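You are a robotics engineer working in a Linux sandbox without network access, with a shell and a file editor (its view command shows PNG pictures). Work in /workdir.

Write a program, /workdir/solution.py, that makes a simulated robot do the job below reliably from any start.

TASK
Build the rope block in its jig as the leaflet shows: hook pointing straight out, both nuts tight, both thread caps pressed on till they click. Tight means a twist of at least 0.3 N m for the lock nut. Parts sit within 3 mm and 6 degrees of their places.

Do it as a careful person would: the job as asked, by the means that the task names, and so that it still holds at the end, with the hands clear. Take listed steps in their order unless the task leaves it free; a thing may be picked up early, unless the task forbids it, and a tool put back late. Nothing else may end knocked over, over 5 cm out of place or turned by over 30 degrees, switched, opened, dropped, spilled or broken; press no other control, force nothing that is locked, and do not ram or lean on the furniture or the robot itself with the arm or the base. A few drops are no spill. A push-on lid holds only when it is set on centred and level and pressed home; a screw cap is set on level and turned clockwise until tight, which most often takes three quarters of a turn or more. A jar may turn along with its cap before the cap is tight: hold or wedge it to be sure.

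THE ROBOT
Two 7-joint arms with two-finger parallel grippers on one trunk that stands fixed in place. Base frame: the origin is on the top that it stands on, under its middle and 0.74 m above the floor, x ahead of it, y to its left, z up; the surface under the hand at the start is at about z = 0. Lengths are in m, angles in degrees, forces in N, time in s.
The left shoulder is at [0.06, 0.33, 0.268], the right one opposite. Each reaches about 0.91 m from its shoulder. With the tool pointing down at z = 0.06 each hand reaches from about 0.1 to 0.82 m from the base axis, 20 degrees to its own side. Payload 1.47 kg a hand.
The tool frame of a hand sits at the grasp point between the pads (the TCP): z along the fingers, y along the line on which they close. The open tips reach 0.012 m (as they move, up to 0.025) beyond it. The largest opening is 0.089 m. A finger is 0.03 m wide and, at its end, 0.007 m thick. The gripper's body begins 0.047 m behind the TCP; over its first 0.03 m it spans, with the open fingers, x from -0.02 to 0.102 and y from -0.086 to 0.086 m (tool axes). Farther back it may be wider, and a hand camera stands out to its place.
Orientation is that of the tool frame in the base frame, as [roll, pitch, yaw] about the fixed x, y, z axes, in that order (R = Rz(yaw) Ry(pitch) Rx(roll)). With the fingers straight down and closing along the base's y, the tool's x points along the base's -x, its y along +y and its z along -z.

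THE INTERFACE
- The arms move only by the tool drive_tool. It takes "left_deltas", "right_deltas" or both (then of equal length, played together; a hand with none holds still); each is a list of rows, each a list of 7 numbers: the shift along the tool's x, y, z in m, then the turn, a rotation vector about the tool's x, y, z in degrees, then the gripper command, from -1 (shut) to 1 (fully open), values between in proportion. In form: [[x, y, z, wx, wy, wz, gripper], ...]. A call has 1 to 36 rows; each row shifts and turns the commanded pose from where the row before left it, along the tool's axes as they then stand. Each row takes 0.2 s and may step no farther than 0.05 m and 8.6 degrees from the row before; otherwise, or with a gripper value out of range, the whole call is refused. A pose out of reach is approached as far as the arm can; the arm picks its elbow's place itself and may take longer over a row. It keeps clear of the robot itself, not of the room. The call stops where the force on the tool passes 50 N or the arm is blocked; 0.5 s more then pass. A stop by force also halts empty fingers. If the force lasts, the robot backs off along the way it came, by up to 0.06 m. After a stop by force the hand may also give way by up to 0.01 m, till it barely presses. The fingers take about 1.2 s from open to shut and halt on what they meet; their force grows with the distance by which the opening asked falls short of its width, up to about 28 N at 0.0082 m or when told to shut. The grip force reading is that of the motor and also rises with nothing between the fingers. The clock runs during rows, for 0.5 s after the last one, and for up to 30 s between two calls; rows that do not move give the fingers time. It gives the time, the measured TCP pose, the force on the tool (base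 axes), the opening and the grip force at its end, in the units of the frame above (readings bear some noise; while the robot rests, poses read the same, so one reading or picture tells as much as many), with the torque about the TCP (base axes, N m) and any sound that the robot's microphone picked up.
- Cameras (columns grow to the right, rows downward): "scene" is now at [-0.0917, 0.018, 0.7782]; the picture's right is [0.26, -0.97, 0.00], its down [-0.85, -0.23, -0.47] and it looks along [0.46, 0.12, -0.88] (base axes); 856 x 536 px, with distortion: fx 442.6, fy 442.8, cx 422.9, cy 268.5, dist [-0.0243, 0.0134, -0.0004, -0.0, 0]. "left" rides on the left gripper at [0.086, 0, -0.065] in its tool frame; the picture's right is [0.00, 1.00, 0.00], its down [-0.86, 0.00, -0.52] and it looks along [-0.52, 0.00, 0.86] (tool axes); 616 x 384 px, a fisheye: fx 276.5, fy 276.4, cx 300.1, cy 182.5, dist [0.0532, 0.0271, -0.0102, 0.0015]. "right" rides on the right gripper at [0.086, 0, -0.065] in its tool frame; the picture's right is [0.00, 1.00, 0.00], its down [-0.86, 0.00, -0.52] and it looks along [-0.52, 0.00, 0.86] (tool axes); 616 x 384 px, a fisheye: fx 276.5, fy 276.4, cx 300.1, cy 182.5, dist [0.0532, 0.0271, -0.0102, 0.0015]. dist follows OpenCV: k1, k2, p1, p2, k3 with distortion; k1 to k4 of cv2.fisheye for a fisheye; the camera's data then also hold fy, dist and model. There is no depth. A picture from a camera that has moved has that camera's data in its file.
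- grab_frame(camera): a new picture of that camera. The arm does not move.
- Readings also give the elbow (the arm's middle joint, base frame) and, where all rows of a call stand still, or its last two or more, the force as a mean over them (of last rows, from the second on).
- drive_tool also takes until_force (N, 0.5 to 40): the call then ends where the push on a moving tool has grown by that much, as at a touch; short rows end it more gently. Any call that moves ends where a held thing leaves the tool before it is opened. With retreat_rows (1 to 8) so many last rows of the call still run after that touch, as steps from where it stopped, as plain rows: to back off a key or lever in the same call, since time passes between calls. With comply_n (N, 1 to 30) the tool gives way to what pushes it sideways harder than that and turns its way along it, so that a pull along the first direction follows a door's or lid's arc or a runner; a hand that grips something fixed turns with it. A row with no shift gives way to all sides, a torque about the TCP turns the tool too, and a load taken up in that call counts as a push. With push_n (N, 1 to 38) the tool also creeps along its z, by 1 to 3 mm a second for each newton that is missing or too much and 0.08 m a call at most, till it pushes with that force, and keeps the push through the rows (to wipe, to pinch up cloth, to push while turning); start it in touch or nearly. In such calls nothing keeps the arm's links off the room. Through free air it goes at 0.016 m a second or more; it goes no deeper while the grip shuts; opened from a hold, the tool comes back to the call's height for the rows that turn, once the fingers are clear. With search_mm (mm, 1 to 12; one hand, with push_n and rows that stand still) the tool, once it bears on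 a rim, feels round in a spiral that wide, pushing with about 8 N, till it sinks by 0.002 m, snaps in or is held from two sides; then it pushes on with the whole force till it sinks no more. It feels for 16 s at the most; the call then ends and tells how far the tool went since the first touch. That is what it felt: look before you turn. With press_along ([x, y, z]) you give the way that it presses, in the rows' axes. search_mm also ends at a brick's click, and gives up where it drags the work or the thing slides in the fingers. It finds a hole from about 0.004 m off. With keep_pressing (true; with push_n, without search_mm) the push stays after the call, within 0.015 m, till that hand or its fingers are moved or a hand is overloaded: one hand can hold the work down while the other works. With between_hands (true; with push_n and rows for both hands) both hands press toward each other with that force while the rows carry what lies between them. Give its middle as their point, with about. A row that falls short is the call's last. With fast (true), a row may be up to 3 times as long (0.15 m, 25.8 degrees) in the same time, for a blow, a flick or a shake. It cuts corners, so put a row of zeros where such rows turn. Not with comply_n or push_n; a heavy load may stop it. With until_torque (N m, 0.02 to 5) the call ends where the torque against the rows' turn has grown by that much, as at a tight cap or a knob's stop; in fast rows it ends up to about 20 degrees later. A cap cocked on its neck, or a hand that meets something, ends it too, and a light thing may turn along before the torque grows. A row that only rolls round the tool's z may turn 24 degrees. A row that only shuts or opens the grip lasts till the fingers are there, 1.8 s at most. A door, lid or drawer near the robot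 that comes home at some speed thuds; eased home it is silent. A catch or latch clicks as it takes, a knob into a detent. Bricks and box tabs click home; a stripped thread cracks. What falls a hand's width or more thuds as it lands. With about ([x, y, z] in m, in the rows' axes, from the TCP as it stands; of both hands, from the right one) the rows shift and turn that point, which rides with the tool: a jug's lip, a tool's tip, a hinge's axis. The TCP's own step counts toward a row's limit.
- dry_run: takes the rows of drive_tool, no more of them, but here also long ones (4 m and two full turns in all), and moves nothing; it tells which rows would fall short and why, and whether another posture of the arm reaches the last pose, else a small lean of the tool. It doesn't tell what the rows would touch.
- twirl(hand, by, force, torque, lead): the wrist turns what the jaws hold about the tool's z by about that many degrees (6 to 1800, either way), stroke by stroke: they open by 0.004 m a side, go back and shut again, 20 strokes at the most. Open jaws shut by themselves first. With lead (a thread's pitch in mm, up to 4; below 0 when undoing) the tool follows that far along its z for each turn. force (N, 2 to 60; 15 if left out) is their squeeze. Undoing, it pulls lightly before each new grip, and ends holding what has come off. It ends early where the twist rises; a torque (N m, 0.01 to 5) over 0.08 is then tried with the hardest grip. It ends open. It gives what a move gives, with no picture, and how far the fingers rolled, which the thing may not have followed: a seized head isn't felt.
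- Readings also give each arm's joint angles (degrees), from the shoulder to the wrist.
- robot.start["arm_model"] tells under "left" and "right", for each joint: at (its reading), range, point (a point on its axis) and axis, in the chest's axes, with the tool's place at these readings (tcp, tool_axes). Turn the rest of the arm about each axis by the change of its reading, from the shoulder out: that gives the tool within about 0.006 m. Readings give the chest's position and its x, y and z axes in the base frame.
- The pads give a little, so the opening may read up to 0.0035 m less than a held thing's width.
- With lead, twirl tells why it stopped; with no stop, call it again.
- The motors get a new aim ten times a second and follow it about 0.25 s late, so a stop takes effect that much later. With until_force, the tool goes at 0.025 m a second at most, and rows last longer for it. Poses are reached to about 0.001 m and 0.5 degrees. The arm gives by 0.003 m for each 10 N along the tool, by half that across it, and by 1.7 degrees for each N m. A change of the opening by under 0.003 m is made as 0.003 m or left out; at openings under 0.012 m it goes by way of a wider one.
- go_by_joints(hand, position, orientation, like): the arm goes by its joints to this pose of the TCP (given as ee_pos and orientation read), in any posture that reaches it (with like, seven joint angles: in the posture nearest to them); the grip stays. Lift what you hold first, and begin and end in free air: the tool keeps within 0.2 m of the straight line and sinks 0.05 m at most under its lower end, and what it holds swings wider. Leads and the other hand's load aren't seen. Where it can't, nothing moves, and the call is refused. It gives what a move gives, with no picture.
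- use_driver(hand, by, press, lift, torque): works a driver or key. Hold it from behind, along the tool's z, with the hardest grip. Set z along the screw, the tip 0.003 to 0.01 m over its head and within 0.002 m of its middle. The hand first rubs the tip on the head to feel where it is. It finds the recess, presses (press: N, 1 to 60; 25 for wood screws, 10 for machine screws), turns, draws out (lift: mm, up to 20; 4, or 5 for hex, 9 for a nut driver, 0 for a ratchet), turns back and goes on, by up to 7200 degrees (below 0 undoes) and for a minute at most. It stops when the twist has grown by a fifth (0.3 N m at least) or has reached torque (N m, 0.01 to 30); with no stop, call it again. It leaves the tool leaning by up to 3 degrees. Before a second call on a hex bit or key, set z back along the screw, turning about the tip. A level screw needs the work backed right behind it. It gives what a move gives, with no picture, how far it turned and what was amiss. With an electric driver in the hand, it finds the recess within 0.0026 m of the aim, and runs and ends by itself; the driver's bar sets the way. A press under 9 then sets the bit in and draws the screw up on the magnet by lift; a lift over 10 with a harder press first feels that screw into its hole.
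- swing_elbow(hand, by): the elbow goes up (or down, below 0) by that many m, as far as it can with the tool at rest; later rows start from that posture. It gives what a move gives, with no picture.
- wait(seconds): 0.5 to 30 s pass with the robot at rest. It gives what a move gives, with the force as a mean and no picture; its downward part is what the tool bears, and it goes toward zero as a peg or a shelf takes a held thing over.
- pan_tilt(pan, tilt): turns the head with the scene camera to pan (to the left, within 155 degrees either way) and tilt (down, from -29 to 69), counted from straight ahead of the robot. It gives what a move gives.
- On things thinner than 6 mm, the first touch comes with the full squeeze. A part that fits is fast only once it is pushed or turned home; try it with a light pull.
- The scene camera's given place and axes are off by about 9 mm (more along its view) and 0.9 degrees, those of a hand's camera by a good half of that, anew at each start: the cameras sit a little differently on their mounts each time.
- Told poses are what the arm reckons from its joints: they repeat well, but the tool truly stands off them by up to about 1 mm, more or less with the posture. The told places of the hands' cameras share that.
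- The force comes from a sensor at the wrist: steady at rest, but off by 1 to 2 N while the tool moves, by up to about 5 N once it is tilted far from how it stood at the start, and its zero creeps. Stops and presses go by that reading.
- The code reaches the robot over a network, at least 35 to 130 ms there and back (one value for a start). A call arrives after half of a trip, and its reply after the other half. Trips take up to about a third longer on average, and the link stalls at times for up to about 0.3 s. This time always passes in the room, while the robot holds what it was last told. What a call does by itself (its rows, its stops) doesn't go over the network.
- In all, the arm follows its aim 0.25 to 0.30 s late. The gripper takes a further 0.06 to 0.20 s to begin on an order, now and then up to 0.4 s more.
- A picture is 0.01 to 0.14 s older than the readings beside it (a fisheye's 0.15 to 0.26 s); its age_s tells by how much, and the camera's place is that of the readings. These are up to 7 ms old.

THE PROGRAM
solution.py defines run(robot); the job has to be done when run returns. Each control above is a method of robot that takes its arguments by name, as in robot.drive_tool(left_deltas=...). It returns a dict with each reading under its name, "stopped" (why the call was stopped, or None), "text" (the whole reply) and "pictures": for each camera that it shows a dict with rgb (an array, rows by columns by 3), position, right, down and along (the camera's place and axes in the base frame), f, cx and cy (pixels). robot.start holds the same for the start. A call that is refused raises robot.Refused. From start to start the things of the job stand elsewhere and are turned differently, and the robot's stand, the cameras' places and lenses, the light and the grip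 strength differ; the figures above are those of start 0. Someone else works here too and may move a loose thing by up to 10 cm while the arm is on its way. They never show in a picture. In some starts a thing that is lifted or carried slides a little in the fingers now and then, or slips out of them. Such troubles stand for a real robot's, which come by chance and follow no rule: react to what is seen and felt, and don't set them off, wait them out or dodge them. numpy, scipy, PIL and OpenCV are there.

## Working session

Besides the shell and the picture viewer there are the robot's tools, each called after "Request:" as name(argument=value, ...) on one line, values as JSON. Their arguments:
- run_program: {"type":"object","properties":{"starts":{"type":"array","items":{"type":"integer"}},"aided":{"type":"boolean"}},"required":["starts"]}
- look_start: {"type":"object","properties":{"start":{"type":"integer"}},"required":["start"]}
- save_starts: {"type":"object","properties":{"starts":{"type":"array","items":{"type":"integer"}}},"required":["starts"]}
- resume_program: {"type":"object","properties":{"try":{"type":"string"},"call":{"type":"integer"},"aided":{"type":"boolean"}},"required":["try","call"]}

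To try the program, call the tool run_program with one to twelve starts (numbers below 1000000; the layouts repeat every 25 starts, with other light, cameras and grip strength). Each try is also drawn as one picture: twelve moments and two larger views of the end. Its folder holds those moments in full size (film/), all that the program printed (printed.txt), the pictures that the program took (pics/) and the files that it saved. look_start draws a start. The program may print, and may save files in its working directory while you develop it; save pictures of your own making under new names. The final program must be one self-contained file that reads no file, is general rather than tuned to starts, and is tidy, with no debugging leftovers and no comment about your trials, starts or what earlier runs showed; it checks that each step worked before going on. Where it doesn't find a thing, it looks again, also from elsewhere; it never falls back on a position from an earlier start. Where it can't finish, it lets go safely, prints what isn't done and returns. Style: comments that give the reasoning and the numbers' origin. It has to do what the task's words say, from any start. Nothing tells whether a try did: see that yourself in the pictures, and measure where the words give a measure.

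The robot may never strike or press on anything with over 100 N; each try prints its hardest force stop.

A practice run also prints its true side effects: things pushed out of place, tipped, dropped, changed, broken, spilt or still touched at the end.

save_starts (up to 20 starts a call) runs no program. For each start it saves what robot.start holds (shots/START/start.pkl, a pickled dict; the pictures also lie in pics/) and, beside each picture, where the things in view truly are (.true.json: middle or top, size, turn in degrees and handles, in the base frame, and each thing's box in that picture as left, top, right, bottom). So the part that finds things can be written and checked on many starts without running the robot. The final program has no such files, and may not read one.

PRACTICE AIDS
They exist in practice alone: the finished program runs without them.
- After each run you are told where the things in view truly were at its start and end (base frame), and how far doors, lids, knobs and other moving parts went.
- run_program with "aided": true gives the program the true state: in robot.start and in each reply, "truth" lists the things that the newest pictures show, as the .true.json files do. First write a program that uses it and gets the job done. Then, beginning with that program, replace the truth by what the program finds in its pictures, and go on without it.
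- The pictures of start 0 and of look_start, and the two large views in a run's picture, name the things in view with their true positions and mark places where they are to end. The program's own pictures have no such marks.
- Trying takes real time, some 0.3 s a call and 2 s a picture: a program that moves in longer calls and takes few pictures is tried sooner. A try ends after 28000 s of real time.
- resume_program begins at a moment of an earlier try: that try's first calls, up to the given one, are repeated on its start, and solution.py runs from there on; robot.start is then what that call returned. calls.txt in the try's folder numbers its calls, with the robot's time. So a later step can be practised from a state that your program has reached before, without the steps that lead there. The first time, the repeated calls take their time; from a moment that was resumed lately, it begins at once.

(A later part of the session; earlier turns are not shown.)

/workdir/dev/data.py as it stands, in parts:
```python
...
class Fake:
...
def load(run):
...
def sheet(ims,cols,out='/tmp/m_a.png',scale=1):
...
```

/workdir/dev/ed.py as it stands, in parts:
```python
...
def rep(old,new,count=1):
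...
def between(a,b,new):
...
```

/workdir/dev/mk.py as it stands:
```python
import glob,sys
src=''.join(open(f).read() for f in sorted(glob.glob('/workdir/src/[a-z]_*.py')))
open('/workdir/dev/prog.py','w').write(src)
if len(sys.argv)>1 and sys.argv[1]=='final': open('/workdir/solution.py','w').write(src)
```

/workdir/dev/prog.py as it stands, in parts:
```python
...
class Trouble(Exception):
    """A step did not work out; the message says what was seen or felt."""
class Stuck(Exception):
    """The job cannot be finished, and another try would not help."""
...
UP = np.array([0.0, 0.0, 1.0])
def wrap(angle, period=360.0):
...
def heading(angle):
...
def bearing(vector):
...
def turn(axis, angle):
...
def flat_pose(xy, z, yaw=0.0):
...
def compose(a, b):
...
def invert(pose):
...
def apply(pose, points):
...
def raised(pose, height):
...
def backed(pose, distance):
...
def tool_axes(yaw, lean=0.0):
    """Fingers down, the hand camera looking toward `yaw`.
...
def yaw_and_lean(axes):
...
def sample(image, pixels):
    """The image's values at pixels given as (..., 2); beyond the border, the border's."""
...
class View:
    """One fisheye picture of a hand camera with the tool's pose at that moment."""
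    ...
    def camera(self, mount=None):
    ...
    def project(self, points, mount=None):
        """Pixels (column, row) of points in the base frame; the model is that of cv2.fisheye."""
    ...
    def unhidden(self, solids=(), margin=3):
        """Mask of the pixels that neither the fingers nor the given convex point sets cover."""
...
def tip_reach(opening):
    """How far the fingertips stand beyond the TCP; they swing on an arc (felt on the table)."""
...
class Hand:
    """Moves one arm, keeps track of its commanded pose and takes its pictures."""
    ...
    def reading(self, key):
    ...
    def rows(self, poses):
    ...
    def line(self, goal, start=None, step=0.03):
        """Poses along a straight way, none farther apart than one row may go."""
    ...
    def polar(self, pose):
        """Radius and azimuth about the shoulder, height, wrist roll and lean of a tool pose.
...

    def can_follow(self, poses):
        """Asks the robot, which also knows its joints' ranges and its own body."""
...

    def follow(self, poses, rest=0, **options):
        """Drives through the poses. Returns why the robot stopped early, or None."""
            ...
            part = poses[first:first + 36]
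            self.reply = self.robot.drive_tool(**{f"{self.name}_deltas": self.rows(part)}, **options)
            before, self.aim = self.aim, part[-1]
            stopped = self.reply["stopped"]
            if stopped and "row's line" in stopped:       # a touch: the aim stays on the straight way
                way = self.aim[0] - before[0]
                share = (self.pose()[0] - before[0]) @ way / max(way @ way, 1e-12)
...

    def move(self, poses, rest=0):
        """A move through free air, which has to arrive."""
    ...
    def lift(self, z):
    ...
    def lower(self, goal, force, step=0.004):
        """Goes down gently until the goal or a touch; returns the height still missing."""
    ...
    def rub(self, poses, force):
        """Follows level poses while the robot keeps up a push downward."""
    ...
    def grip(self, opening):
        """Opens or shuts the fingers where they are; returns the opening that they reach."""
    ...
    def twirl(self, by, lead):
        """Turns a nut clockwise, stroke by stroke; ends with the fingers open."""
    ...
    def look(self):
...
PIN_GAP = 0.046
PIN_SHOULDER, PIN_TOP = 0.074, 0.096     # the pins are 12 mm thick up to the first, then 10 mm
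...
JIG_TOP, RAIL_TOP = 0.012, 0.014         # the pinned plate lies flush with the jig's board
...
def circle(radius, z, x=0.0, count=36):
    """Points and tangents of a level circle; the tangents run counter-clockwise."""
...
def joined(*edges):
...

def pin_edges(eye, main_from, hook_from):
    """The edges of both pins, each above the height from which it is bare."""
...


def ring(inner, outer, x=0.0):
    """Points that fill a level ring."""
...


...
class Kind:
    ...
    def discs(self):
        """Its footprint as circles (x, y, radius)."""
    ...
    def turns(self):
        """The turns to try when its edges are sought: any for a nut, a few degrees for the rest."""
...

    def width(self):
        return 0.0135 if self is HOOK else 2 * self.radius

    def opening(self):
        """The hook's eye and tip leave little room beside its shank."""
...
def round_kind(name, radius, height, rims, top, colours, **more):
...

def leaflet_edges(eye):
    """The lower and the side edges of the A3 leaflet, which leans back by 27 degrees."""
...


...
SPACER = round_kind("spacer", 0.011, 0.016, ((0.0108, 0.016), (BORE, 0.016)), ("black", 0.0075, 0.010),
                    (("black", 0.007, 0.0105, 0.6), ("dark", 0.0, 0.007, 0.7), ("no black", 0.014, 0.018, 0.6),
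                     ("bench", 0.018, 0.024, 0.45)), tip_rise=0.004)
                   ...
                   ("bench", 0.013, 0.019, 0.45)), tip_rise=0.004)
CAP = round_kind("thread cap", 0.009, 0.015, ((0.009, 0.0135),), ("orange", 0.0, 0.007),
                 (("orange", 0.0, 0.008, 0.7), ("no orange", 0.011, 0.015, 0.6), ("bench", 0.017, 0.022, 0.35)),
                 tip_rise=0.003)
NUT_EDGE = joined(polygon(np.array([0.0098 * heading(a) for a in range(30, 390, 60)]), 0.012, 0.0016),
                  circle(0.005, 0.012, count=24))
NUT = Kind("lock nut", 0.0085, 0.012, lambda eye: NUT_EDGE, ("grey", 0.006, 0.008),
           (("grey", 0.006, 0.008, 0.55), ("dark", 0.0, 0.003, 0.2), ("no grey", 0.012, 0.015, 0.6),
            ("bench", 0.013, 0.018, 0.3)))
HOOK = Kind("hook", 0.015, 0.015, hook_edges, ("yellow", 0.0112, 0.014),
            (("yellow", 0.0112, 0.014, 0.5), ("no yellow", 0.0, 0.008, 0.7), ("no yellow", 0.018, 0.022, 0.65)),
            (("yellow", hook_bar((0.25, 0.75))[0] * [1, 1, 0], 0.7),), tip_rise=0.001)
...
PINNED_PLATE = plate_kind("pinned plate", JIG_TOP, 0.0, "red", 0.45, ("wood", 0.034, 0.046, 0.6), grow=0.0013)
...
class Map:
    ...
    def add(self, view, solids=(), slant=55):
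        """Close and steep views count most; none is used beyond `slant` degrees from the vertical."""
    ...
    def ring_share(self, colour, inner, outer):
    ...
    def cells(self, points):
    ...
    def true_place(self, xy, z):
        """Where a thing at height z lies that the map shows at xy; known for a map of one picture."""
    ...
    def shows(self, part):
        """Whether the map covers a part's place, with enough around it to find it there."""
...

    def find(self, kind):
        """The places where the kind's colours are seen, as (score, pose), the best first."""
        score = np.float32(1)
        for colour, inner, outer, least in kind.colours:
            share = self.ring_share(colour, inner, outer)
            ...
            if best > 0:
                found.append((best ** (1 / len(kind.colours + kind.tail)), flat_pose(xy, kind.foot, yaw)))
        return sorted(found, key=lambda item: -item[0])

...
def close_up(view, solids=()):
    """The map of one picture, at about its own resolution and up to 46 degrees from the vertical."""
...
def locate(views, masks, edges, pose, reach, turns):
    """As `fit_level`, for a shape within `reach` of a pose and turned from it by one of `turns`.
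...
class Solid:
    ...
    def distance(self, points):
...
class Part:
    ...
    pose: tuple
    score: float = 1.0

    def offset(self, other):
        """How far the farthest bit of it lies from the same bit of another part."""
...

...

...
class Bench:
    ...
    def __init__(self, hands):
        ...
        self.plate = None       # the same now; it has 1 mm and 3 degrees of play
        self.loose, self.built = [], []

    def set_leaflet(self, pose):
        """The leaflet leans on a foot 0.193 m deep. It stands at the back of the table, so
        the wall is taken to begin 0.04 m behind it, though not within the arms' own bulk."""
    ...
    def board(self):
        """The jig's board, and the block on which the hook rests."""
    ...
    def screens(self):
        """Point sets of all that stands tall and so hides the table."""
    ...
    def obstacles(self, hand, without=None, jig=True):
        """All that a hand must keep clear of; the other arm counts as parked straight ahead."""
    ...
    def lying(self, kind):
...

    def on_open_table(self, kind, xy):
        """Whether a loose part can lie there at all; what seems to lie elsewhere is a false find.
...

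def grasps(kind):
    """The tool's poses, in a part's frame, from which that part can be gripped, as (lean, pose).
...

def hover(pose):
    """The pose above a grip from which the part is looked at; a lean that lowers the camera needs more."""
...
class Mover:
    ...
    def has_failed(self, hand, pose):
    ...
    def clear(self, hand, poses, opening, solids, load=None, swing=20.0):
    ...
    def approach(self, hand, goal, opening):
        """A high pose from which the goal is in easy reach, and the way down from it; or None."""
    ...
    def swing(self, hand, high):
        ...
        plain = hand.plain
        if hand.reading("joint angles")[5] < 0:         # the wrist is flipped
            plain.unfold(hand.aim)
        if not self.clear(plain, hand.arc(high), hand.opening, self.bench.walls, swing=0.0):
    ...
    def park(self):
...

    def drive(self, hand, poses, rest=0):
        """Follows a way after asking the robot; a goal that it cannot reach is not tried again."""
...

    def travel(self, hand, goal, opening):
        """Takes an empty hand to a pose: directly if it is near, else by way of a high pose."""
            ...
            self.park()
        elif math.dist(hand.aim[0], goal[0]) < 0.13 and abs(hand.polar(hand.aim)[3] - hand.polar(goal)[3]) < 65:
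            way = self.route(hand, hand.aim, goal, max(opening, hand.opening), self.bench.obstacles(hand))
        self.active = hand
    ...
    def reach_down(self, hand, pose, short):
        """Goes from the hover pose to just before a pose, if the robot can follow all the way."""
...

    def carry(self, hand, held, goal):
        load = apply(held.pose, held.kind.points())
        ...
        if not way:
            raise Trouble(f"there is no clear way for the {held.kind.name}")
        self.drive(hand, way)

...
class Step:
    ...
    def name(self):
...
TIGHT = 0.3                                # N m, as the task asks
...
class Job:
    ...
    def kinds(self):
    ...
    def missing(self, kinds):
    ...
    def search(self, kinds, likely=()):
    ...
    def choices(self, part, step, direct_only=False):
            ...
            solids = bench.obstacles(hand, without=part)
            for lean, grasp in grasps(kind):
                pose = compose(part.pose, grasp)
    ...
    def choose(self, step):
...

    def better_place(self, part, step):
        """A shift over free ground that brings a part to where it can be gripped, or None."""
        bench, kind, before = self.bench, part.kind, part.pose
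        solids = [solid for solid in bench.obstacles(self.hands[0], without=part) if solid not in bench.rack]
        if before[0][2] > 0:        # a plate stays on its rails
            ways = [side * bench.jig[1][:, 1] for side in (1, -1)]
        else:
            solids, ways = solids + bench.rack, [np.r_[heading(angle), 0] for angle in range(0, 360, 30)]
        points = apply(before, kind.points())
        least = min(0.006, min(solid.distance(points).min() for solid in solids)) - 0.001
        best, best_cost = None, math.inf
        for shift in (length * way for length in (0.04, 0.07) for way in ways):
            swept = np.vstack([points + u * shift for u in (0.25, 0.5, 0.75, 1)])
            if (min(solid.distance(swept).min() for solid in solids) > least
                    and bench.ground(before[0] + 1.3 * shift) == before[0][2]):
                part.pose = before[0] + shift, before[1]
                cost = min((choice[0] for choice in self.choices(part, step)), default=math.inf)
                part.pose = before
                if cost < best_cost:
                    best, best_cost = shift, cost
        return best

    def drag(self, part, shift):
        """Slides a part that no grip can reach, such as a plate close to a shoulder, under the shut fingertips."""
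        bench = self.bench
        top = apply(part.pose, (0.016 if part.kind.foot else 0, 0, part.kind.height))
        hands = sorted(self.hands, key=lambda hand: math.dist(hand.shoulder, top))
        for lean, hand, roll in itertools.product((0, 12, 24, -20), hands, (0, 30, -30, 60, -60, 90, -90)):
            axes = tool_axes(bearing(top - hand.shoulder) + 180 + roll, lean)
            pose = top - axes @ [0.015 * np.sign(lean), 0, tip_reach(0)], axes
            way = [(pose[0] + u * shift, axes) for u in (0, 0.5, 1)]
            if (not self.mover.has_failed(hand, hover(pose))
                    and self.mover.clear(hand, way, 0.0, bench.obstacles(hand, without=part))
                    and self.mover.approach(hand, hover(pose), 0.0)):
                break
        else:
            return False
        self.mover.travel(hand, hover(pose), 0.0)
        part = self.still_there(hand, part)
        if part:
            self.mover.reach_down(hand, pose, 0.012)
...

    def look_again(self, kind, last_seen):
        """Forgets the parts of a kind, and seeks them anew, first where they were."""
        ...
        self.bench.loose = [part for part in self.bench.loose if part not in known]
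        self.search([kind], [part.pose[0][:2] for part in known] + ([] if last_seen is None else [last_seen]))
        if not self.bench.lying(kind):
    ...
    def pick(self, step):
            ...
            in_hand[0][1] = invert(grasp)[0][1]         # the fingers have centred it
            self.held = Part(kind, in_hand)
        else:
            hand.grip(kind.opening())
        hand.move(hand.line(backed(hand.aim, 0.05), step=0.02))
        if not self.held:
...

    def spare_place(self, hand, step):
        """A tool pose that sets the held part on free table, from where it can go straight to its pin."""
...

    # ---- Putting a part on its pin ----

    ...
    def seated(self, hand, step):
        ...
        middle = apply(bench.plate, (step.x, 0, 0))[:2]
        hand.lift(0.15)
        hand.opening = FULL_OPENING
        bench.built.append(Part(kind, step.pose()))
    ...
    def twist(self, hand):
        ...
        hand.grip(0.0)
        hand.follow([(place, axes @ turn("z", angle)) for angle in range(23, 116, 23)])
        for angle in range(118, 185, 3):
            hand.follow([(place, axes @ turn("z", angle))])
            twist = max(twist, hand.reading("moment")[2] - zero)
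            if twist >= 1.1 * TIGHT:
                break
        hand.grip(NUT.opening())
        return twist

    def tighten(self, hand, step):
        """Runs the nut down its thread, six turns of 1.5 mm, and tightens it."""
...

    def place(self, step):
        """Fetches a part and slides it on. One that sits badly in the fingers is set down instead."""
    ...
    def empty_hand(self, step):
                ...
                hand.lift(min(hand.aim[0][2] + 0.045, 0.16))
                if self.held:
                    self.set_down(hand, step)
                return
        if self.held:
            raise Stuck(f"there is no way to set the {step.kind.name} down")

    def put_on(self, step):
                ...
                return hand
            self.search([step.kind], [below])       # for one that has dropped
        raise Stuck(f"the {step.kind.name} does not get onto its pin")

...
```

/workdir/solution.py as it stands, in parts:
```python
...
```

View /tmp/m_a.png

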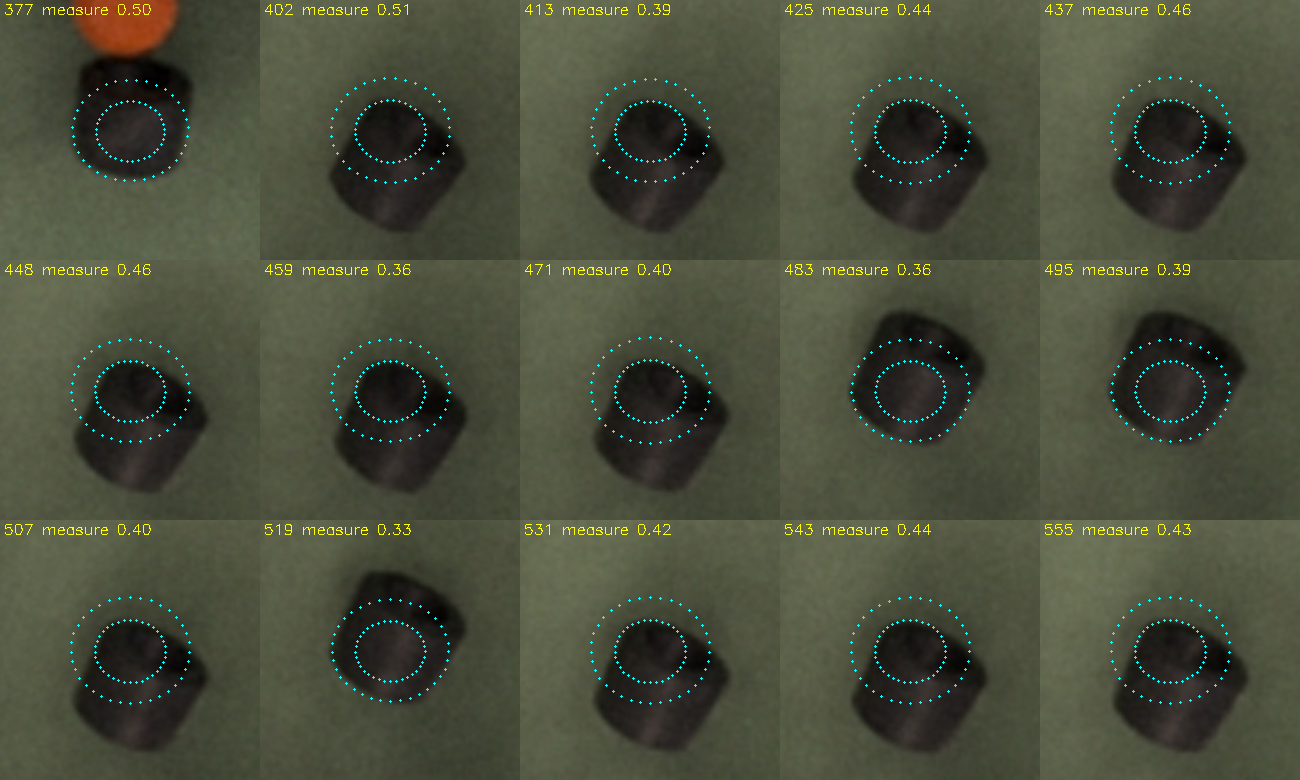

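```bash
cd /workdir/dev && cat > p1.py <<'E'
from ed import *
between('def pin_edges(eye, main_from, hook_from):','def ring(inner','''def flanks(eye, radius, heights, x=0.0):
    """Points and tangents where the sight grazes an upright cylinder."""
    toward = eye[:2] - [x, 0]
    grazing = math.degrees(math.acos(min(1.0, radius / np.linalg.norm(toward))))
    return joined(*((np.outer(heights, UP) + [*(radius * heading(bearing(toward) + side * grazing) + [x, 0]), 0],
                     np.outer(0 * heights + side, UP)) for side in (1, -1)))


def silhouette(eye, radius, low, high):
    """The outline of an upright cylinder: its flanks, and one half of the rim at each end."""
    edges = [flanks(eye, radius, np.linspace(low, high, 9)[1:-1])]
    for z, end_shows in ((low, eye[2] < low), (high, eye[2] > high)):
        rim, tangents = circle(radius, z)
        keep = (rim[:, :2] @ eye[:2] > radius ** 2) != end_shows
        edges.append((rim[keep], tangents[keep]))
    return joined(*edges)


def pin_edges(eye, main_from, hook_from):
    """The edges of both pins, each above the height from which it is bare."""
    edges = []
    for x, bare in ((0.0, main_from), (PIN_GAP, hook_from)):
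        if bare > PIN_TOP:
            continue
        for radius, low, high in ((0.006, 0.0, PIN_SHOULDER), (0.0049, PIN_SHOULDER, PIN_TOP)):
            edges.append(flanks(eye, radius, np.arange(max(low + 0.002, bare + 0.004), high - 0.002, 0.0025), x))
        rim, tangents = circle(0.0049, PIN_TOP - 0.001, x, 24)       # under the chamfered end
        far = np.cross(tangents, UP)[:, :2] @ (eye[:2] - [x, 0]) < 0
        edges += [circle(0.0037, PIN_TOP + 0.0007, x, 16), (rim[far], tangents[far])]
    return joined(*edges)


''')
rep('''    def width(self):
        return 0.0135''','''    def is_small(self):
        """About as high as it is wide, so that it may come to rest on its side after a fall."""
        return self.radius < self.height

    def side_edges(self, eye):
        """Its edges when it lies on its side, along x."""
        frame = self.radius * UP, turn("y", -90)
        points, tangents = silhouette(apply(invert(frame), eye), self.radius, -self.height / 2, self.height / 2)
        return apply(frame, points), tangents @ frame[1].T

    def width(self):
        return 0.0135''')
E
python3 p1.py && python3 mk.py && cat > t43.py <<'E'
from rv import *
import time
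d,calls,fits,state=open_run('034_start507')
H,V=views(calls,state,560)
ims=[]
for f in fits:
    c=f['calls'][0]
    if f['who']=='measure' and 370<c<560 and f['q']<0.7:
        v=V[c]; m=v.unhidden(); t=time.time()
        p,q=locate([v],[m],SPACER.side_edges,f['start'],.015,range(0,180,15)); t=time.time()-t
        p2,q2=locate([v],[m],SPACER.edges,f['start'],.015,(0,))
        T=min([t for t in v.truth if 'spacer' in t['name']],key=lambda t:math.dist(t['centre'][:2],p[0][:2]))
        print(c,p[0].round(4),round(bearing(p[1][:,0])),round(q,2),round(q2,2),T['centre'],T['yaw'],round(t,1))
        ims+=crops(calls,dict(f,q=q,px=[v.project(apply(p,SPACER.side_edges(apply(invert(p),v.camera()[0]))[0]))]),260)
sheet(ims[:10],5)
E
python3 t43.py
```

```text
377 [ 0.3525 -0.2396  0.    ] 138 0.76 0.5 [0.353, -0.24, 0.01] -126.0 0.2
402 [0.1393 0.0652 0.    ] -108 0.7 0.51 [0.139, 0.065, 0.01] -12.0 0.2
413 [0.1404 0.0653 0.    ] -109 0.68 0.39 [0.14, 0.066, 0.01] -11.0 0.2
425 [0.14   0.0655 0.    ] 71 0.74 0.44 [0.14, 0.066, 0.01] -11.0 0.2
437 [0.1399 0.0656 0.    ] 72 0.72 0.46 [0.14, 0.066, 0.01] -11.0 0.2
448 [0.1416 0.0659 0.    ] 72 0.72 0.46 [0.141, 0.066, 0.01] -11.0 0.2
459 [0.143  0.0662 0.    ] 74 0.72 0.35 [0.143, 0.066, 0.01] -10.0 0.2
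471 [0.143  0.0661 0.    ] 74 0.7 0.4 [0.143, 0.066, 0.01] -10.0 0.2
483 [0.143  0.0663 0.    ] 73 0.72 0.47 [0.143, 0.066, 0.01] -10.0 0.2
495 [0.143  0.0661 0.    ] 74 0.72 0.43 [0.143, 0.066, 0.01] -10.0 0.2
507 [0.1429 0.0668 0.    ] 77 0.76 0.4 [0.143, 0.066, 0.01] -10.0 0.2
519 [0.1429 0.0665 0.    ] 73 0.76 0.33 [0.143, 0.066, 0.01] -10.0 0.2
531 [0.1428 0.0663 0.    ] 74 0.76 0.39 [0.143, 0.066, 0.01] -10.0 0.2
543 [0.143  0.0666 0.    ] 74 0.76 0.44 [0.143, 0.066, 0.01] -10.0 0.2
555 [0.143  0.0662 0.    ] 74 0.74 0.44 [0.143, 0.066, 0.01] -10.0 0.2
```

View /tmp/m_a.png

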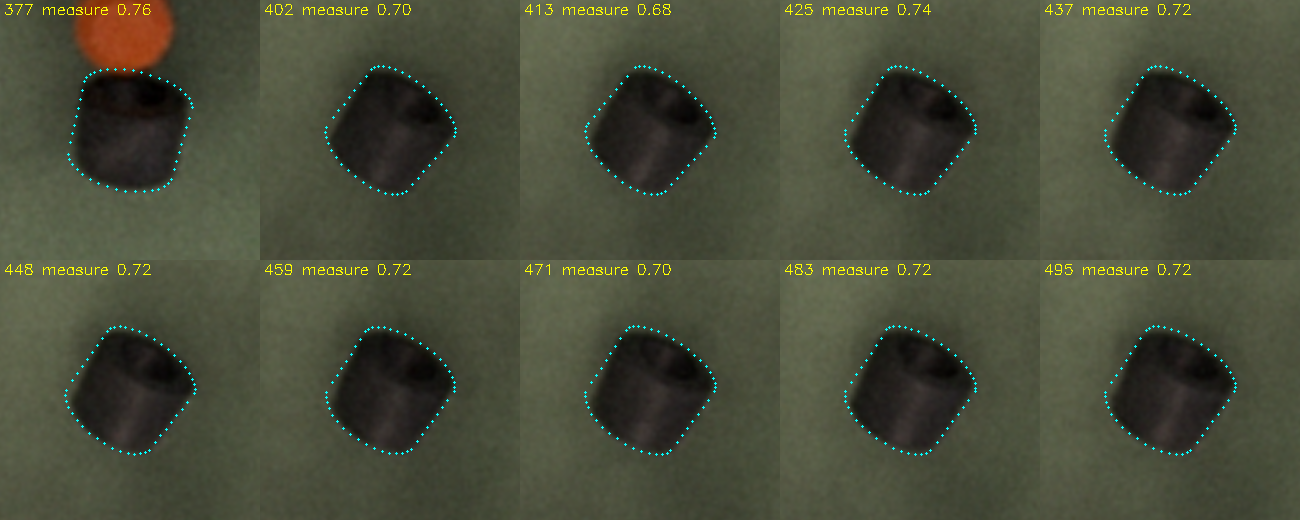

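```bash
cd /workdir/dev && cat > t44.py <<'E'
"collects close views of small parts -> /tmp/small.pkl"
from rv import *
NM={'black spacer':SPACER,'brass hook bush':BUSH,'lock nut':NUT,'thread cap':CAP}
out=[]
for d in sorted(glob.glob('/workdir/runs/03[04]_start*')):
    d,calls,fits,state=open_run(d.split('/')[-1])
    if not state: continue
    rb=Fake(calls[0][2]); H={n:Hand(rb,n) for n in('left','right')}
    for h,m,hue in zip(H.values(),state[0]['mounts'],state[0]['hues']): h.mount=m; h.table_hue=hue
    for f in fits:
        if f['who']!='measure': continue
        c=f['calls'][0]; T=[t for t in calls[c][2]['truth'] if t['name'] in NM]
        if not T: continue
        t=min(T,key=lambda t:math.dist(t['centre'][:2],f['start'][0][:2]))
        if math.dist(t['centre'][:2],f['start'][0][:2])>.02 or t['centre'][2]>.03: continue
        if d.endswith('507') and c>600: continue
        r=next(calls[i][2] for i in range(c,0,-1) if 'left_ee_pos' in calls[i][2]); h=H[calls[c][1]['camera']]; h.reply=r
        out.append(dict(run=d[-3:],c=c,name=t['name'],t=t,start=f['start'],mask=f['masks'][0],q=f['q'],hand=h.name,mount=h.mount,hue=h.table_hue,reply={k:v for k,v in r.items() if k!='pictures'},pic=calls[c][2]['pictures'][h.name]))
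pickle.dump((out,calls[0][2]),open('/tmp/small.pkl','wb')); print(len(out))
E
python3 t44.py && cat > t45.py <<'E'
from rv import *
import collections
NM={'black spacer':SPACER,'brass hook bush':BUSH,'lock nut':NUT,'thread cap':CAP}
out,start=pickle.load(open('/tmp/small.pkl','rb')); rb=Fake(start)
def view(o):
    h=Hand(rb,o['hand']); h.mount=o['mount']; h.table_hue=o['hue']; h.reply=o['reply']; return View(h,o['pic'])
def side(k,dr):
    def f(eye):
        frame=(k.radius-dr)*UP,turn('y',-90); p,t=silhouette(apply(invert(frame),eye),k.radius-dr,-k.height/2,k.height/2); return apply(frame,p),t@frame[1].T
    return f
if __name__=='__main__':
  R=collections.defaultdict(list)
  for o in out:
    v=view(o); m=o['mask'].astype(np.float32); k=NM[o['name']]; t=o['t']
    p,q=locate([v],[m],k.edges,o['start'],.015,k.turns()); e=math.dist(p[0][:2],t['centre'][:2])*1e3
    p2,q2=locate([v],[m],side(k,.0004),o['start'],.015,range(0,180,15))
    row=[q,e,q2,math.dist(p2[0][:2],t['centre'][:2])*1e3]
    if k is CAP:
        for r,hi in((.009,.0135),(.0088,.0145),(.0086,.0145)):
            p3,q3=locate([v],[m],lambda eye:silhouette(eye,r,0,hi),o['start'],.015,(0,)); row+=[q3,math.dist(p3[0][:2],t['centre'][:2])*1e3]
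    R[o['name'],t['tilt']>45].append(row+[int(o['run']),o['c']])
  np.set_printoptions(precision=2,suppress=True,linewidth=150)
  for n,v in R.items():
    v=np.array(v); print(n,len(v)); print(np.percentile(v[:,:-2],[0,5,50,95,100],axis=0))
    print(v[np.argsort(v[:,0]-v[:,2])[:4]])
E
python3 t45.py
```

```text
202
('black spacer', False) 54
[[0.71 0.09 0.44 0.48]
 [0.9  0.13 0.52 0.63]
 [0.96 0.63 0.62 1.53]
 [0.97 0.98 0.78 2.51]
 [0.99 1.39 0.84 3.69]]
[[  0.96   1.39   0.84   2.16 409.   272.  ]
 [  0.96   0.7    0.82   1.85 416.   120.  ]
 [  0.93   0.7    0.78   1.78 516.   224.  ]
 [  0.94   0.9    0.78   1.02 417.   381.  ]]
('thread cap', False) 53
[[ 0.73  0.08  0.5   0.22  0.76  0.07  0.7   0.09  0.8   0.06]
 [ 0.97  0.19  0.52  0.27  0.8   0.18  0.76  0.21  0.9   0.29]
 [ 1.    0.63  0.6   0.82  0.96  0.84  0.82  0.73  1.    0.63]
 [ 1.    1.21  0.85  2.02  1.    1.55  1.    1.2   1.    1.14]
 [ 1.   10.74  1.    2.7   1.    1.61  1.    1.36  1.    1.36]]
[[  0.8   10.74   1.     0.69   1.     1.06   1.     1.08   1.     1.   417.   272.  ]
 [  0.73   8.17   0.76   0.27   1.     1.03   1.     0.76   1.     0.55 508.   454.  ]
 [  1.     0.08   0.96   0.78   1.     1.15   1.     0.83   0.96   0.62 518.   499.  ]
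 [  1.     1.21   0.91   2.02   1.     0.61   0.96   0.7    1.     0.88 418.   776.  ]]
('brass hook bush', False) 23
[[0.92 0.17 0.54 0.16]
 [0.93 0.2  0.56 0.24]
 [1.   0.55 0.68 0.91]
 [1.   1.24 0.8  1.6 ]
 [1.   1.47 0.94 1.81]]
[[  1.     0.73   0.94   0.24 501.   111.  ]
 [  1.     0.55   0.8    0.69 403.   218.  ]
 [  0.94   0.59   0.74   1.34 405.   200.  ]
 [  0.93   0.79   0.7    0.16 409.   234.  ]]
('lock nut', False) 54
[[ 0.    0.12  0.    0.64]
 [ 1.    0.15  0.37  1.17]
 [ 1.    0.72  0.52  2.37]
 [ 1.    1.58  0.67  8.62]
 [ 1.   15.86  1.   15.86]]
[[  1.     1.66   1.    11.54 516.   374.  ]
 [  0.    15.86   0.    15.86 516.   395.  ]
 [  1.     1.62   1.     8.39 516.   352.  ]
 [  1.     0.56   0.68   2.3  518.   545.  ]]
('black spacer', True) 18
[[ 0.33  1.39  0.96  0.12]
 [ 0.35  1.55  0.98  0.3 ]
 [ 0.43  9.26  1.    0.79]
 [ 0.5  10.56  1.    1.07]
 [ 0.51 10.83  1.    1.18]]
[[  0.33   1.57   1.     1.01 507.   519.  ]
 [  0.35   1.39   0.98   0.75 507.   459.  ]
 [  0.39   9.18   1.     0.94 507.   531.  ]
 [  0.4    9.26   1.     0.75 507.   471.  ]]
```

```bash
cd /workdir/dev && cat > p2.py <<'E'
from ed import *
# ---- shapes
between('    def side_edges(self, eye):','    def width(self):','''    def side_edges(self, eye):
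        """Its edges when it lies on its side, its top toward -x; it looks 0.4 mm slimmer than it is."""
        frame = self.radius * UP, turn("y", -90)
        points, tangents = silhouette(apply(invert(frame), eye), self.radius - 0.0004, -self.height / 2, self.height / 2)
        return apply(frame, points), tangents @ frame[1].T

    def stray_colours(self):
        """Fewer colour tests, for one that has fallen and may lie any way up and next to anything."""
        if self.is_small():
            return ((self.top[0], 0, self.radius, 0.45),
                    ("no " + self.top[0], self.radius + 0.006, self.radius + 0.01, 0.6))
        return tuple(test for test in self.colours if test[0] != "bench")

''')
rep('''def leaflet_edges(eye):''','''def cap_edges(eye):
    return joined(circle(0.009, 0.0135), silhouette(eye, 0.0086, 0, 0.0145))


def leaflet_edges(eye):''')
between('CAP = round_kind(','NUT_EDGE =','''CAP = Kind("thread cap", 0.009, 0.015, cap_edges, ("orange", 0.0, 0.007),
           (("orange", 0.0, 0.008, 0.7), ("no orange", 0.011, 0.015, 0.6), ("bench", 0.017, 0.022, 0.35)),
           tip_rise=0.003)
''')
# ---- finder
rep('''    def find(self, kind):
        """The places where the kind's colours are seen, as (score, pose), the best first."""
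        score = np.float32(1)
        for colour, inner, outer, least in kind.colours:''','''    def find(self, kind, astray=False):
        """The places where the kind's colours are seen, as (score, pose), the best first."""
        score, tests = np.float32(1), kind.stray_colours() if astray else kind.colours
        for colour, inner, outer, least in tests:''')
rep('len(kind.colours + kind.tail)','len(tests + kind.tail)')
# ---- bench
rep('''    score: float = 1.0

    def offset''','''    score: float = 1.0          # how well its colours match
    on_side: bool = False
    misses: int = 0             # grips that have failed on it

    def offset''')
rep('''        self.loose, self.built = [], []
''','''        self.loose, self.built = [], []
        self.astray = set()     # the kinds of which a part has fallen or gone missing
        self.refuted = []       # finds whose edges were not there when seen from close by
''')
between('    def on_open_table(self, kind, xy):',None,'''    def may_lie(self, part):
        """Whether a find can be a loose part at all.

        The dark gaps between the table's edge and the wall look much like spacers, and the
        hub of a sheave like a bush. Only a part that has fallen can be on the jig's board.
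        """
        kind, spot = part.kind, np.array([[*part.pose[0][:2], 0.004]])
        solids = self.robot + self.leaflet + self.spanner
        if kind in self.astray:
            others = [other for other in self.loose if kind.is_small() and other.kind is not kind]
            for other in [Part(PINNED_PLATE, self.plate), *others]:
                solids += Part(other.kind, raised(other.pose, -other.pose[0][2])).solids()
        else:
            solids += self.board() + ([] if kind.foot else self.rack)
        return (all(solid.distance(spot)[0] > 0.004 for solid in solids)
                and all(wall.distance(spot)[0] > 0.06 for wall in self.walls)
                and sum(other.kind is kind and other.offset(part) < 0.01 for other in self.refuted) < 2)

    def notice(self, chart, kinds, sure=()):
        """Brings the list of loose parts up to date with what a map shows.

        Colours place a part only to some millimetres, so one that is found about where it
        was known to be keeps its place. Nor do they count against parts that are `sure`.
        """
        taken = [(apply(part.pose, (x, y, 0))[:2], radius) for part in sure for x, y, radius in part.kind.discs()]
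        for kind in kinds:
            astray = kind in self.astray
            found = [Part(kind, pose, score) for score, pose in chart.find(kind, astray)
                     if score > (0.6 if astray else 0.7 if kind.tail else 0.75)]
            found = list(filter(self.may_lie, found))
            for part in found if self.rack else ():
                z = self.ground(part.pose[0])
                part.pose[0][:] = *chart.true_place(part.pose[0][:2], z + kind.height), z
            found = [part for part in found if all(math.dist(part.pose[0][:2], xy) > r + 0.006 for xy, r in taken)]
            for part in self.lying(kind):
                same = next((new for new in found if new.offset(part) < 0.008), None)
                if same:
                    part.score = max(part.score, same.score)
                    found.remove(same)
                elif part not in sure and (chart.shows(part) or any(
                        math.dist(new.pose[0], part.pose[0]) < 2 * kind.radius for new in found)):
                    self.loose.remove(part)
            self.loose += found
''')
# ---- grasps
between('def grasps(kind):','def hover(pose):','''def grasps(part):
    """The tool's poses, in a part's frame, from which that part can be gripped, as (lean, pose).

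    The hook is taken by the slanting stretch of its shank, the only place where it cannot
    pivot between the pads; all else across the round end. A leaning tool reaches close to the
    shoulder or far from it. It holds the part near its fingers' lower corners. A part on its
    side needs a strong lean, as it is to be stood up by leaning the other way.
    """
    kind = part.kind
    spot = (0.0344, 0.0091) if kind is HOOK else (0, 0)
    yaws = ((37.3, 217.3) if kind is HOOK else (0, 180) if kind.tail or part.on_side
            else range(30, 390, 60) if kind is NUT else range(0, 360, 15))
    leans = ((20, 28, -30, -40) if part.on_side else (0, -6, 10, -12) if kind is HOOK
             else (0, -6, 10, -12, 20, -20, 28, -30, -40))
    for lean, yaw in itertools.product(leans, yaws):
        shift = 0.0 if kind is HOOK else float(np.clip(lean / 1500, -0.008, 0.008))
        rise = max(kind.tip_rise, 0.0005 + (0.015 - abs(shift)) * abs(math.sin(math.radians(lean))))
        open_end_up = part.on_side and kind is CAP and (yaw == 0) != (lean > 0)
        if rise <= 0.6 * kind.height and not open_end_up:
            axes = tool_axes(yaw, lean)
            yield lean, (np.array([*spot, rise]) - axes @ [shift, 0, tip_reach(kind.width())], axes)


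''')
rep('for lean, grasp in grasps(kind):','for lean, grasp in grasps(part):')
# ---- hand
rep('''            self.reply = self.robot.drive_tool(**{f"{self.name}_deltas": self.rows(part)}, **options)
''','''            try:
                self.reply = self.robot.drive_tool(**{f"{self.name}_deltas": self.rows(part)}, **options)
            except self.robot.Refused as refusal:
                raise Trouble(f"the {self.name} arm's move was refused: {refusal}") from refusal
''')
rep('''    def can_follow(self, poses):''','''    def wrist_flipped(self):
        """Whether joint 5 is turned over; it also drifts there when the tool leans far outward."""
        return abs(self.reading("joint angles")[4]) > 90

    def can_follow(self, poses):''')
rep('''        if hand.reading("joint angles")[5] < 0:         # the wrist is flipped
''','''        if hand.wrist_flipped():
''')
rep('''        elif math.dist(hand.aim[0], goal[0]) < 0.13 and abs(hand.polar(hand.aim)[3] - hand.polar(goal)[3]) < 65:
''','''        elif (math.dist(hand.aim[0], goal[0]) < 0.13 and abs(hand.polar(hand.aim)[3] - hand.polar(goal)[3]) < 65
              and hand.wrist_flipped() == bool(hand.flip)):
''')
between('    def drive(self, hand, poses, rest=0):','    def travel(','''    def drive(self, hand, poses, then=()):
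        """Follows a way after asking the robot, also about what is to come `then`.

        A goal that the arm cannot reach is not tried again.
        """
        try:
            if not hand.can_follow([*poses, *then]):
                raise Trouble(f"the {hand.name} arm cannot get there")
            hand.move(poses)
        except Trouble:
            self.failed.append((hand, poses[-1]))
            raise

''')
rep('def carry(self, hand, held, goal):','def carry(self, hand, held, goal, then=()):')
rep('''            raise Trouble(f"there is no clear way for the {held.kind.name}")
        self.drive(hand, way)''','''            raise Trouble(f"there is no clear way for the {held.kind.name}")
        self.drive(hand, way, then)''')
# ---- job
between('    def better_place(self, part, step):','    def look_again(','''    def better_place(self, part, step):
        """A pose to which a part can be slid over free ground and where it can be gripped, or None."""
        bench, kind, before = self.bench, part.kind, part.pose
        solids = [solid for solid in bench.obstacles(self.hands[0], without=part) if solid not in bench.rack]
        if kind.foot and before[0][2] == RAIL_TOP:          # a plate stays on its rails
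            ground, ways = RAIL_TOP, [side * bench.jig[1][:, 1] for side in (1, -1)]
        else:
            ground, ways = 0.0, [np.r_[heading(angle), 0] for angle in range(0, 360, 30)]
            solids += bench.rack
        # It may already touch or overlap something, but is to get no closer to that.
        points = apply(before, kind.points())
        gaps = [min(0.006, solid.distance(points).min()) - 0.001 for solid in solids]
        best, best_cost = None, math.inf
        for shift in (length * way for length in (0.04, 0.07) for way in ways):
            swept = np.vstack([points + u * shift for u in (0.25, 0.5, 0.75, 1)])
            after = np.r_[(before[0] + shift)[:2], ground], before[1]
            if (all(solid.distance(swept).min() > gap for solid, gap in zip(solids, gaps))
                    and all(solid.distance(apply(after, kind.points())).min() > 0 for solid in solids)
                    and bench.ground(before[0] + 1.3 * shift) == ground):
                part.pose = after
                cost = min((choice[0] for choice in self.choices(part, step)), default=math.inf)
                part.pose = before
                if cost < best_cost:
                    best, best_cost = after, cost
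        return best

    def drag(self, part, step):
        """Slides a part to a better place under the shut fingertips; returns whether that could be tried.

        This is for one that no grip can reach, such as a plate close to a shoulder, and for
        one that has come to lean on something.
        """
        bench, after = self.bench, self.better_place(part, step)
        if after is None:
            return False
        shift = (after[0] - part.pose[0]) * [1, 1, 0]
        top = apply(part.pose, (0.016 if part.kind.foot else 0, 0, part.kind.height))
        hands = sorted(self.hands, key=lambda hand: math.dist(hand.shoulder, top))
        for lean, hand, roll in itertools.product((0, 12, 24, -20), hands, (0, 30, -30, 60, -60, 90, -90)):
            axes = tool_axes(bearing(top - hand.shoulder) + 180 + roll, lean)
            pose = top - axes @ [0.015 * np.sign(lean), 0, tip_reach(0)], axes
            # It may be propped up by as much as a sheave's height.
            way = [(pose[0] + u * shift + 0.016 * (1 - u) * bool(part.misses) * UP, axes) for u in (0, 0.5, 1)]
            if (not self.mover.has_failed(hand, hover(pose))
                    and self.mover.clear(hand, way, 0.0, bench.obstacles(hand, without=part))
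                    and self.mover.approach(hand, hover(pose), 0.0)):
                break
        else:
            return False
        self.mover.travel(hand, hover(pose), 0.0)
        part = self.still_there(hand, part)
        if part:
            self.mover.reach_down(hand, pose, 0.024)
            hand.lower(raised(pose, -0.014), 3)
            hand.rub(hand.line((hand.aim[0] + shift, axes), step=0.003), 6)     # the pads grip better than the ground
            part.pose, part.misses = after, 0
            hand.move(hand.line(backed(hand.aim, 0.075), step=0.02))
        return True

    # ---- Fetching ----

    def measure(self, part, view):
        """Fits a loose part's edges in a close picture; returns whether they are there.

        The right shape has a share of 0.7 or more, and the upright one about 0.5 on a part that
        lies on its side.
        """
        kind, masks = part.kind, [view.unhidden(self.bench.screens())]
        fits = [(*locate([view], masks, kind.edges, part.pose, 0.015, kind.turns()), False)]
        if kind.is_small() and fits[0][1] < 0.85:
            fits.append((*locate([view], masks, kind.side_edges, part.pose, 0.015, range(0, 180, 15)), True))
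        pose, share, on_side = fits[-1] if fits[-1][1] > max(0.75, fits[0][1] + 0.2) else fits[0]
        if share > 0.45:
            part.pose, part.on_side = pose, on_side
        return share > 0.45

    def still_there(self, hand, part):
        """Looks at a part and its neighbours from close by; returns it if it lies about where it was seen."""
        bench, view, kind, place = self.bench, hand.look(), part.kind, part.pose[0]

        def near(parts, distance):
            return [other for other in parts if math.dist(other.pose[0][:2], place[:2]) < distance]

        known = list(bench.loose)
        sure = [other for other in near(known, 0.09) if self.measure(other, view)]
        bench.notice(close_up(view, bench.screens()), self.kinds(), sure)
        sure += [other for other in near(bench.loose, 0.09) if other not in known and self.measure(other, view)]
        for other in near(bench.lying(kind), 0.016):
            # A large part that has fallen may lie aslant, and then only its colours match.
            if other in sure or (kind in bench.astray and not kind.is_small()):
                return other
            bench.loose.remove(other)
            bench.refuted.append(other)
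        return None

    def find_grip(self, step):
        """Brings a hand over a part and looks at it until the grip and the picture agree."""
        bench, last_seen = self.bench, None
        for _ in range(8):
            choice = self.choose(step)
            if choice is None:
                if not any(self.drag(part, step) for part in bench.lying(step.kind)):
                    self.look_again(step.kind, last_seen)
                continue
            hand, part, grasp = choice
            last_seen = part.pose[0][:2]
            if part.misses >= 2 and self.drag(part, step):
                continue
            yaw, lean = yaw_and_lean(compose(part.pose, grasp)[1])
            self.mover.travel(hand, hover(compose(part.pose, grasp)), step.kind.opening())
            part = self.still_there(hand, part)
            if part is None:
                continue
            for _, other, grasp in self.choices(part, step):
                to_yaw, to_lean = yaw_and_lean(compose(part.pose, grasp)[1])
                if (other is hand and abs(to_lean - lean) < 1 and abs(wrap(to_yaw - yaw)) < 35
                        and self.usable(hand, part, grasp)):
                    return hand, part, grasp
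        raise Trouble(f"no hand can get at a {step.kind.name}")

''')
rep('''        self.search([kind], [part.pose[0][:2] for part in known]''','''        self.bench.astray.add(kind)
        self.search([kind], [part.pose[0][:2] for part in known]''')
rep('''            self.held = Part(kind, in_hand)
        else:
            hand.grip(kind.opening())
''','''            if part.on_side:
                # Tilted by 60 degrees and let go, it drops onto its end (it tips at about 40). So
                # it counts as upright at that tilt, when the fingers' corners are 17 mm below its middle.
                lean = yaw_and_lean(pose[1])[1]
                axes = tool_axes(0, lean - math.copysign(60, lean)).T
                in_hand = apply(in_hand, kind.radius * UP) - 0.017 * axes[:, 2], axes
            self.held = Part(kind, in_hand)
        else:
            part.misses += 1
            hand.grip(kind.opening())
''')
between('    def spare_place(self, hand, step):','    # ---- Putting a part on its pin','''    def spare_places(self, hand, step):
        """Places on free table for the held part, first those from where it can go straight to its pin."""
        bench, kind, grasp = self.bench, self.held.kind, invert(self.held.pose)
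        solids, offered = bench.obstacles(hand), []
        spots = np.array([(x, y, 0.004) for x in np.arange(0.14, 0.7, 0.03) for y in np.arange(-0.45, 0.46, 0.03)])
        room = np.min([solid.distance(spots) for solid in solids], axis=0)
        table = sample(self.chart.ring_share("table", 0, 0.08), self.chart.cells(spots)).ravel()
        reach = np.linalg.norm(spots[:, :2] - hand.shoulder[:2], axis=1)
        cost = np.abs(reach - 0.42) + 0.5 * np.linalg.norm(spots - hand.aim[0], axis=1) - 4 * np.minimum(room, 0.07)
        spots = [spots[i] for i in np.argsort(cost) if room[i] > kind.radius + 0.02 and table[i] > 0.6]
        for direct, spot, roll in itertools.product((True, False), spots, (0, 40, -40, 80, -80, 120, -120)):
            yaw = bearing(spot - hand.shoulder) + 180 + roll - yaw_and_lean(grasp[1])[0]
            part = Part(kind, flat_pose(spot, 0, yaw))
            pose, points = compose(part.pose, grasp), apply(part.pose, kind.points())
            if (all(math.dist(spot, other) > 0.07 for other in offered)
                    and not self.mover.has_failed(hand, raised(pose, 0.045))
                    and min(solid.distance(points).min() for solid in solids) > 0.015
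                    and self.mover.clear(hand, [raised(pose, z) for z in (0, 0.045, 0.075)], kind.opening(), solids)
                    and (not direct or self.choices(part, step, direct_only=True))):
                offered.append(spot)
                yield part

    def set_down(self, hand, step):
        for part in self.spare_places(hand, step):
            pose = compose(part.pose, invert(self.held.pose))
            try:
                self.mover.carry(hand, self.held, raised(pose, 0.045), then=[pose])
                break
            except Trouble:
                self.still_held(hand)
        else:
            raise Trouble(f"there is no free place for the {step.kind.name}")
        self.still_held(hand)
        hand.lower(pose, 3)
        self.release(hand)
        self.bench.loose.append(part)
        hand.move(hand.line(backed(hand.aim, 0.03), step=0.02))
        hand.lift(pose[0][2] + 0.075)

''')
between('''        hand.follow([(place, axes @ turn("z", angle)) for angle in range(23, 116, 23)])''','''        hand.grip(NUT.opening())
        return twist''','''        hand.follow([(place, axes @ turn("z", angle)) for angle in range(23, 116, 23)])
        for _ in range(23):
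            hand.follow([(place, hand.aim[1] @ turn("z", 3))])
            twist = max(twist, hand.reading("moment")[2] - zero)
            if twist >= 1.1 * TIGHT:
                break
''')
between('    def tighten(self, hand, step):','    def place(self, step):','''    def come_again(self, hand, step, trouble):
        """After a trouble at a nut or cap: lets go, unwinds the arm and returns to above the pin."""
        print(f"{step.name()}: {trouble}")
        xy = apply(self.bench.plate, (step.x, 0, 0))[:2]
        hand.grip(step.kind.opening())
        hand.lift(0.15)
        self.mover.park()
        self.mover.travel(hand, (np.r_[xy, 0.15], tool_axes(bearing(xy - hand.shoulder[:2]) + 180)), hand.opening)

    def tighten(self, hand, step):
        """Runs the nut down its thread, six turns of 1.5 mm, and tightens it."""
        xy, laps = apply(self.bench.plate, (step.x, 0, 0))[:2], 0
        for _ in range(10):
            try:
                hand.opening = NUT.opening()
                hand.move(hand.line((np.r_[xy, hand.aim[0][2]], hand.aim[1])))
                # The tips go down with the nut, 3 mm a lap, but must stay above the top plate.
                tips = max(step.rest + 0.002 - 0.003 * laps, step.seat + 0.0035)
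                hand.lower((np.r_[xy, tips + tip_reach(NUT.width())], tool_axes(yaw_and_lean(hand.aim[1])[0])), 6)
                if laps >= 3 and self.twist(hand) >= TIGHT:
                    hand.lift(0.15)
                    self.bench.built[-1].pose[0][2] = step.seat
                    return
                hand.twirl(720, 1.5)
                laps += 1
            except Trouble as trouble:
                self.come_again(hand, step, trouble)
        raise Stuck("the nut does not get tight")

    def press(self, hand, step):
        """Presses the cap home with the shut fingertips; it takes up to about 35 N."""
        xy = apply(self.bench.plate, (step.x, 0, 0))[:2]
        for force in (24, 32, 39, 39):
            try:
                home = np.r_[xy, step.seat + CAP.height + tip_reach(0)], tool_axes(yaw_and_lean(hand.aim[1])[0])
                hand.grip(0.0)
                hand.move(hand.line(raised(home, 0.008)))
                # The arm gives by 3 mm for each 10 N.
                hand.follow(hand.line(raised(home, -0.016), step=0.001), until_force=force)
                clicked = bool(hand.reply.get("heard"))
                hand.follow(hand.line(raised(home, 0.004)))
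                if clicked:
                    return
            except Trouble as trouble:
                self.come_again(hand, step, trouble)
        raise Stuck("the cap did not click")

''')
rep('''            self.search([step.kind], [below])       # for one that has dropped
''','''            self.bench.astray.update(self.missing([step.kind]))
            with contextlib.suppress(Trouble):
                self.search([step.kind], [below])       # for one that has dropped
''')
between('''        if self.held:
            hand.lower(raised(hand.aim, 0.025''','''            hand.lift(0.15)
            self.mover.park()''','''        if self.held:
            hand.lower(raised(hand.aim, 0.025 - hand.aim[0][2]), 3)
        if hand:
            hand.grip(max(hand.opening, hand.reading("grip_width") + 0.014))
''')
E
python3 p2.py && python3 mk.py && grep -n "drive(\|on_open_table\|spare_place" ../src/*.py *.py | grep -v "^p[0-9]\|^prog"; cat t12.py
```

```text
../src/g_move.py:124:    def drive(self, hand, poses, then=()):
../src/g_move.py:155:        self.drive(hand, way)
../src/g_move.py:171:        self.drive(hand, way, then)
../src/h_job.py:392:    def spare_places(self, hand, step):
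../src/h_job.py:415:        for part in self.spare_places(hand, step):
e1.py:99:between('    def on_open_table(','','''    def on_open_table(self, kind, xy):
e1.py:117:                     if score > 0.75 and self.on_open_table(kind, pose[0][:2])]
e2.py:144:rep('''    def on_open_table(self''','''    def lying(self, kind):
e2.py:155:    def on_open_table(self''')
e3.py:4:                     if score > 0.75 and self.on_open_table(kind, pose[0][:2])]
e3.py:6:                     if score > 0.75 and self.on_open_table(kind, pose[0][:2])]
e30.py:4:rep('if score > 0.75 and self.on_open_table','if score > (0.7 if kind.tail else 0.75) and self.on_open_table')
rs.py:11:        elif re.search(r'drag|spare_place|seated .*False',l) and 'fit' not in l: o.append(l[:70])
t12.py:29:            if not d: h.aim=raised(pose,.045); j.held=Part(s.kind,invert(g)); j.spare_place(h,s)
t22.py:9:print('survey',shares(m,TOP_PLATE,c),[(round(s,2),p[0].round(3)) for s,p in m.find(TOP_PLATE)],b.on_open_table(TOP_PLATE,c),b.walls[0].distance(np.array([[*c,0]])))
wrap.py:42:    after(Job,'spare_place',lambda r,*a:r[0].pose[0].round(3))
# offline check of the planner on all layouts, from the truth
from t7 import *
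from lay import layout
import time,sys
start=pickle.load(open('/workdir/shots/0/start.pkl','rb'))
def make(L):
    T=layout(L); j=Job(Fake(start)); b=j.bench
    t=([t for t in T if 'pinned' in t['name']] or [dict(centre={12:(.3,-.046),18:(.25,.004)}.get(L),yaw=-90)])[0]; b.jig=b.plate=flat_pose(np.array(t['centre'][:2])-.016*heading(t['yaw']),0,t['yaw'])
    lf=[t for t in T if 'leaf' in t['name']]
    if lf: t=lf[0]; b.set_leaflet(flat_pose(np.array(t['centre'][:2])-.0965*heading(t['yaw']+90),0,t['yaw']))
    b.loose=[Part(*true_pose(t)) for t in T if t['name'][:6] in K]; b.set_rack()
    c=apply(b.jig,[.42,.03,0])[:2]; b.set_spanner(np.array([c+u*b.jig[1][:2,1] for u in(-.04,0,.04)]))
    j.chart=Map(*TABLE,.01); j.chart.weight[:]=1; j.chart.total[:]=1
    return j
if __name__=='__main__':
  for L in map(int,sys.argv[1:]) if sys.argv[1:] else range(25):
    j=make(L); b=j.bench; o=[]; t0=time.time()
    if b.walls: o.append(f'wall {min(b.walls[0].distance(p.pose[0][None])[0] for p in b.loose):.2f} ')
    for s in STEPS:
        try:
            c=j.choose(s)
            if not c:
                if not b.lying(s.kind): raise Trouble('no '+s.kind.name)
                p=b.lying(s.kind)[0]; sh=j.better_place(p,s); o.append(f'<DRAG {s.kind.name} {sh if sh is None else sh.round(2)}>')
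                if sh is None: raise Trouble('stuck')
                p.pose=p.pose[0]+sh,p.pose[1]; c=j.choose(s)
            h,p,g=c; pose=compose(p.pose,g); P=h.polar(pose); gap=b.clearance(h,pose,s.kind.opening(),b.obstacles(h,p)); b.loose.remove(p)
            d=j.seat_pose(h,s,g) is not None
            if not d: h.aim=raised(pose,.045); j.held=Part(s.kind,invert(g)); j.spare_place(h,s)
            o.append((h.name[0].upper() if h.flip else h.name[0])+(f'[{s.kind.name[:6]} r{P[0]:.2f} roll{P[3]:.0f} lean{P[4]:.0f} gap{gap*1e3:.0f}{"" if d else " RELAY"}]' if abs(P[4])>1 or not d or (gap<.004 and not s.kind.foot) else ''))
        except Trouble as e: o.append(f'<{e}>')
        b.built.append(Part(s.kind,flat_pose((s.x,0),s.seat)))
    print(L,round(time.time()-t0),''.join(o))
```

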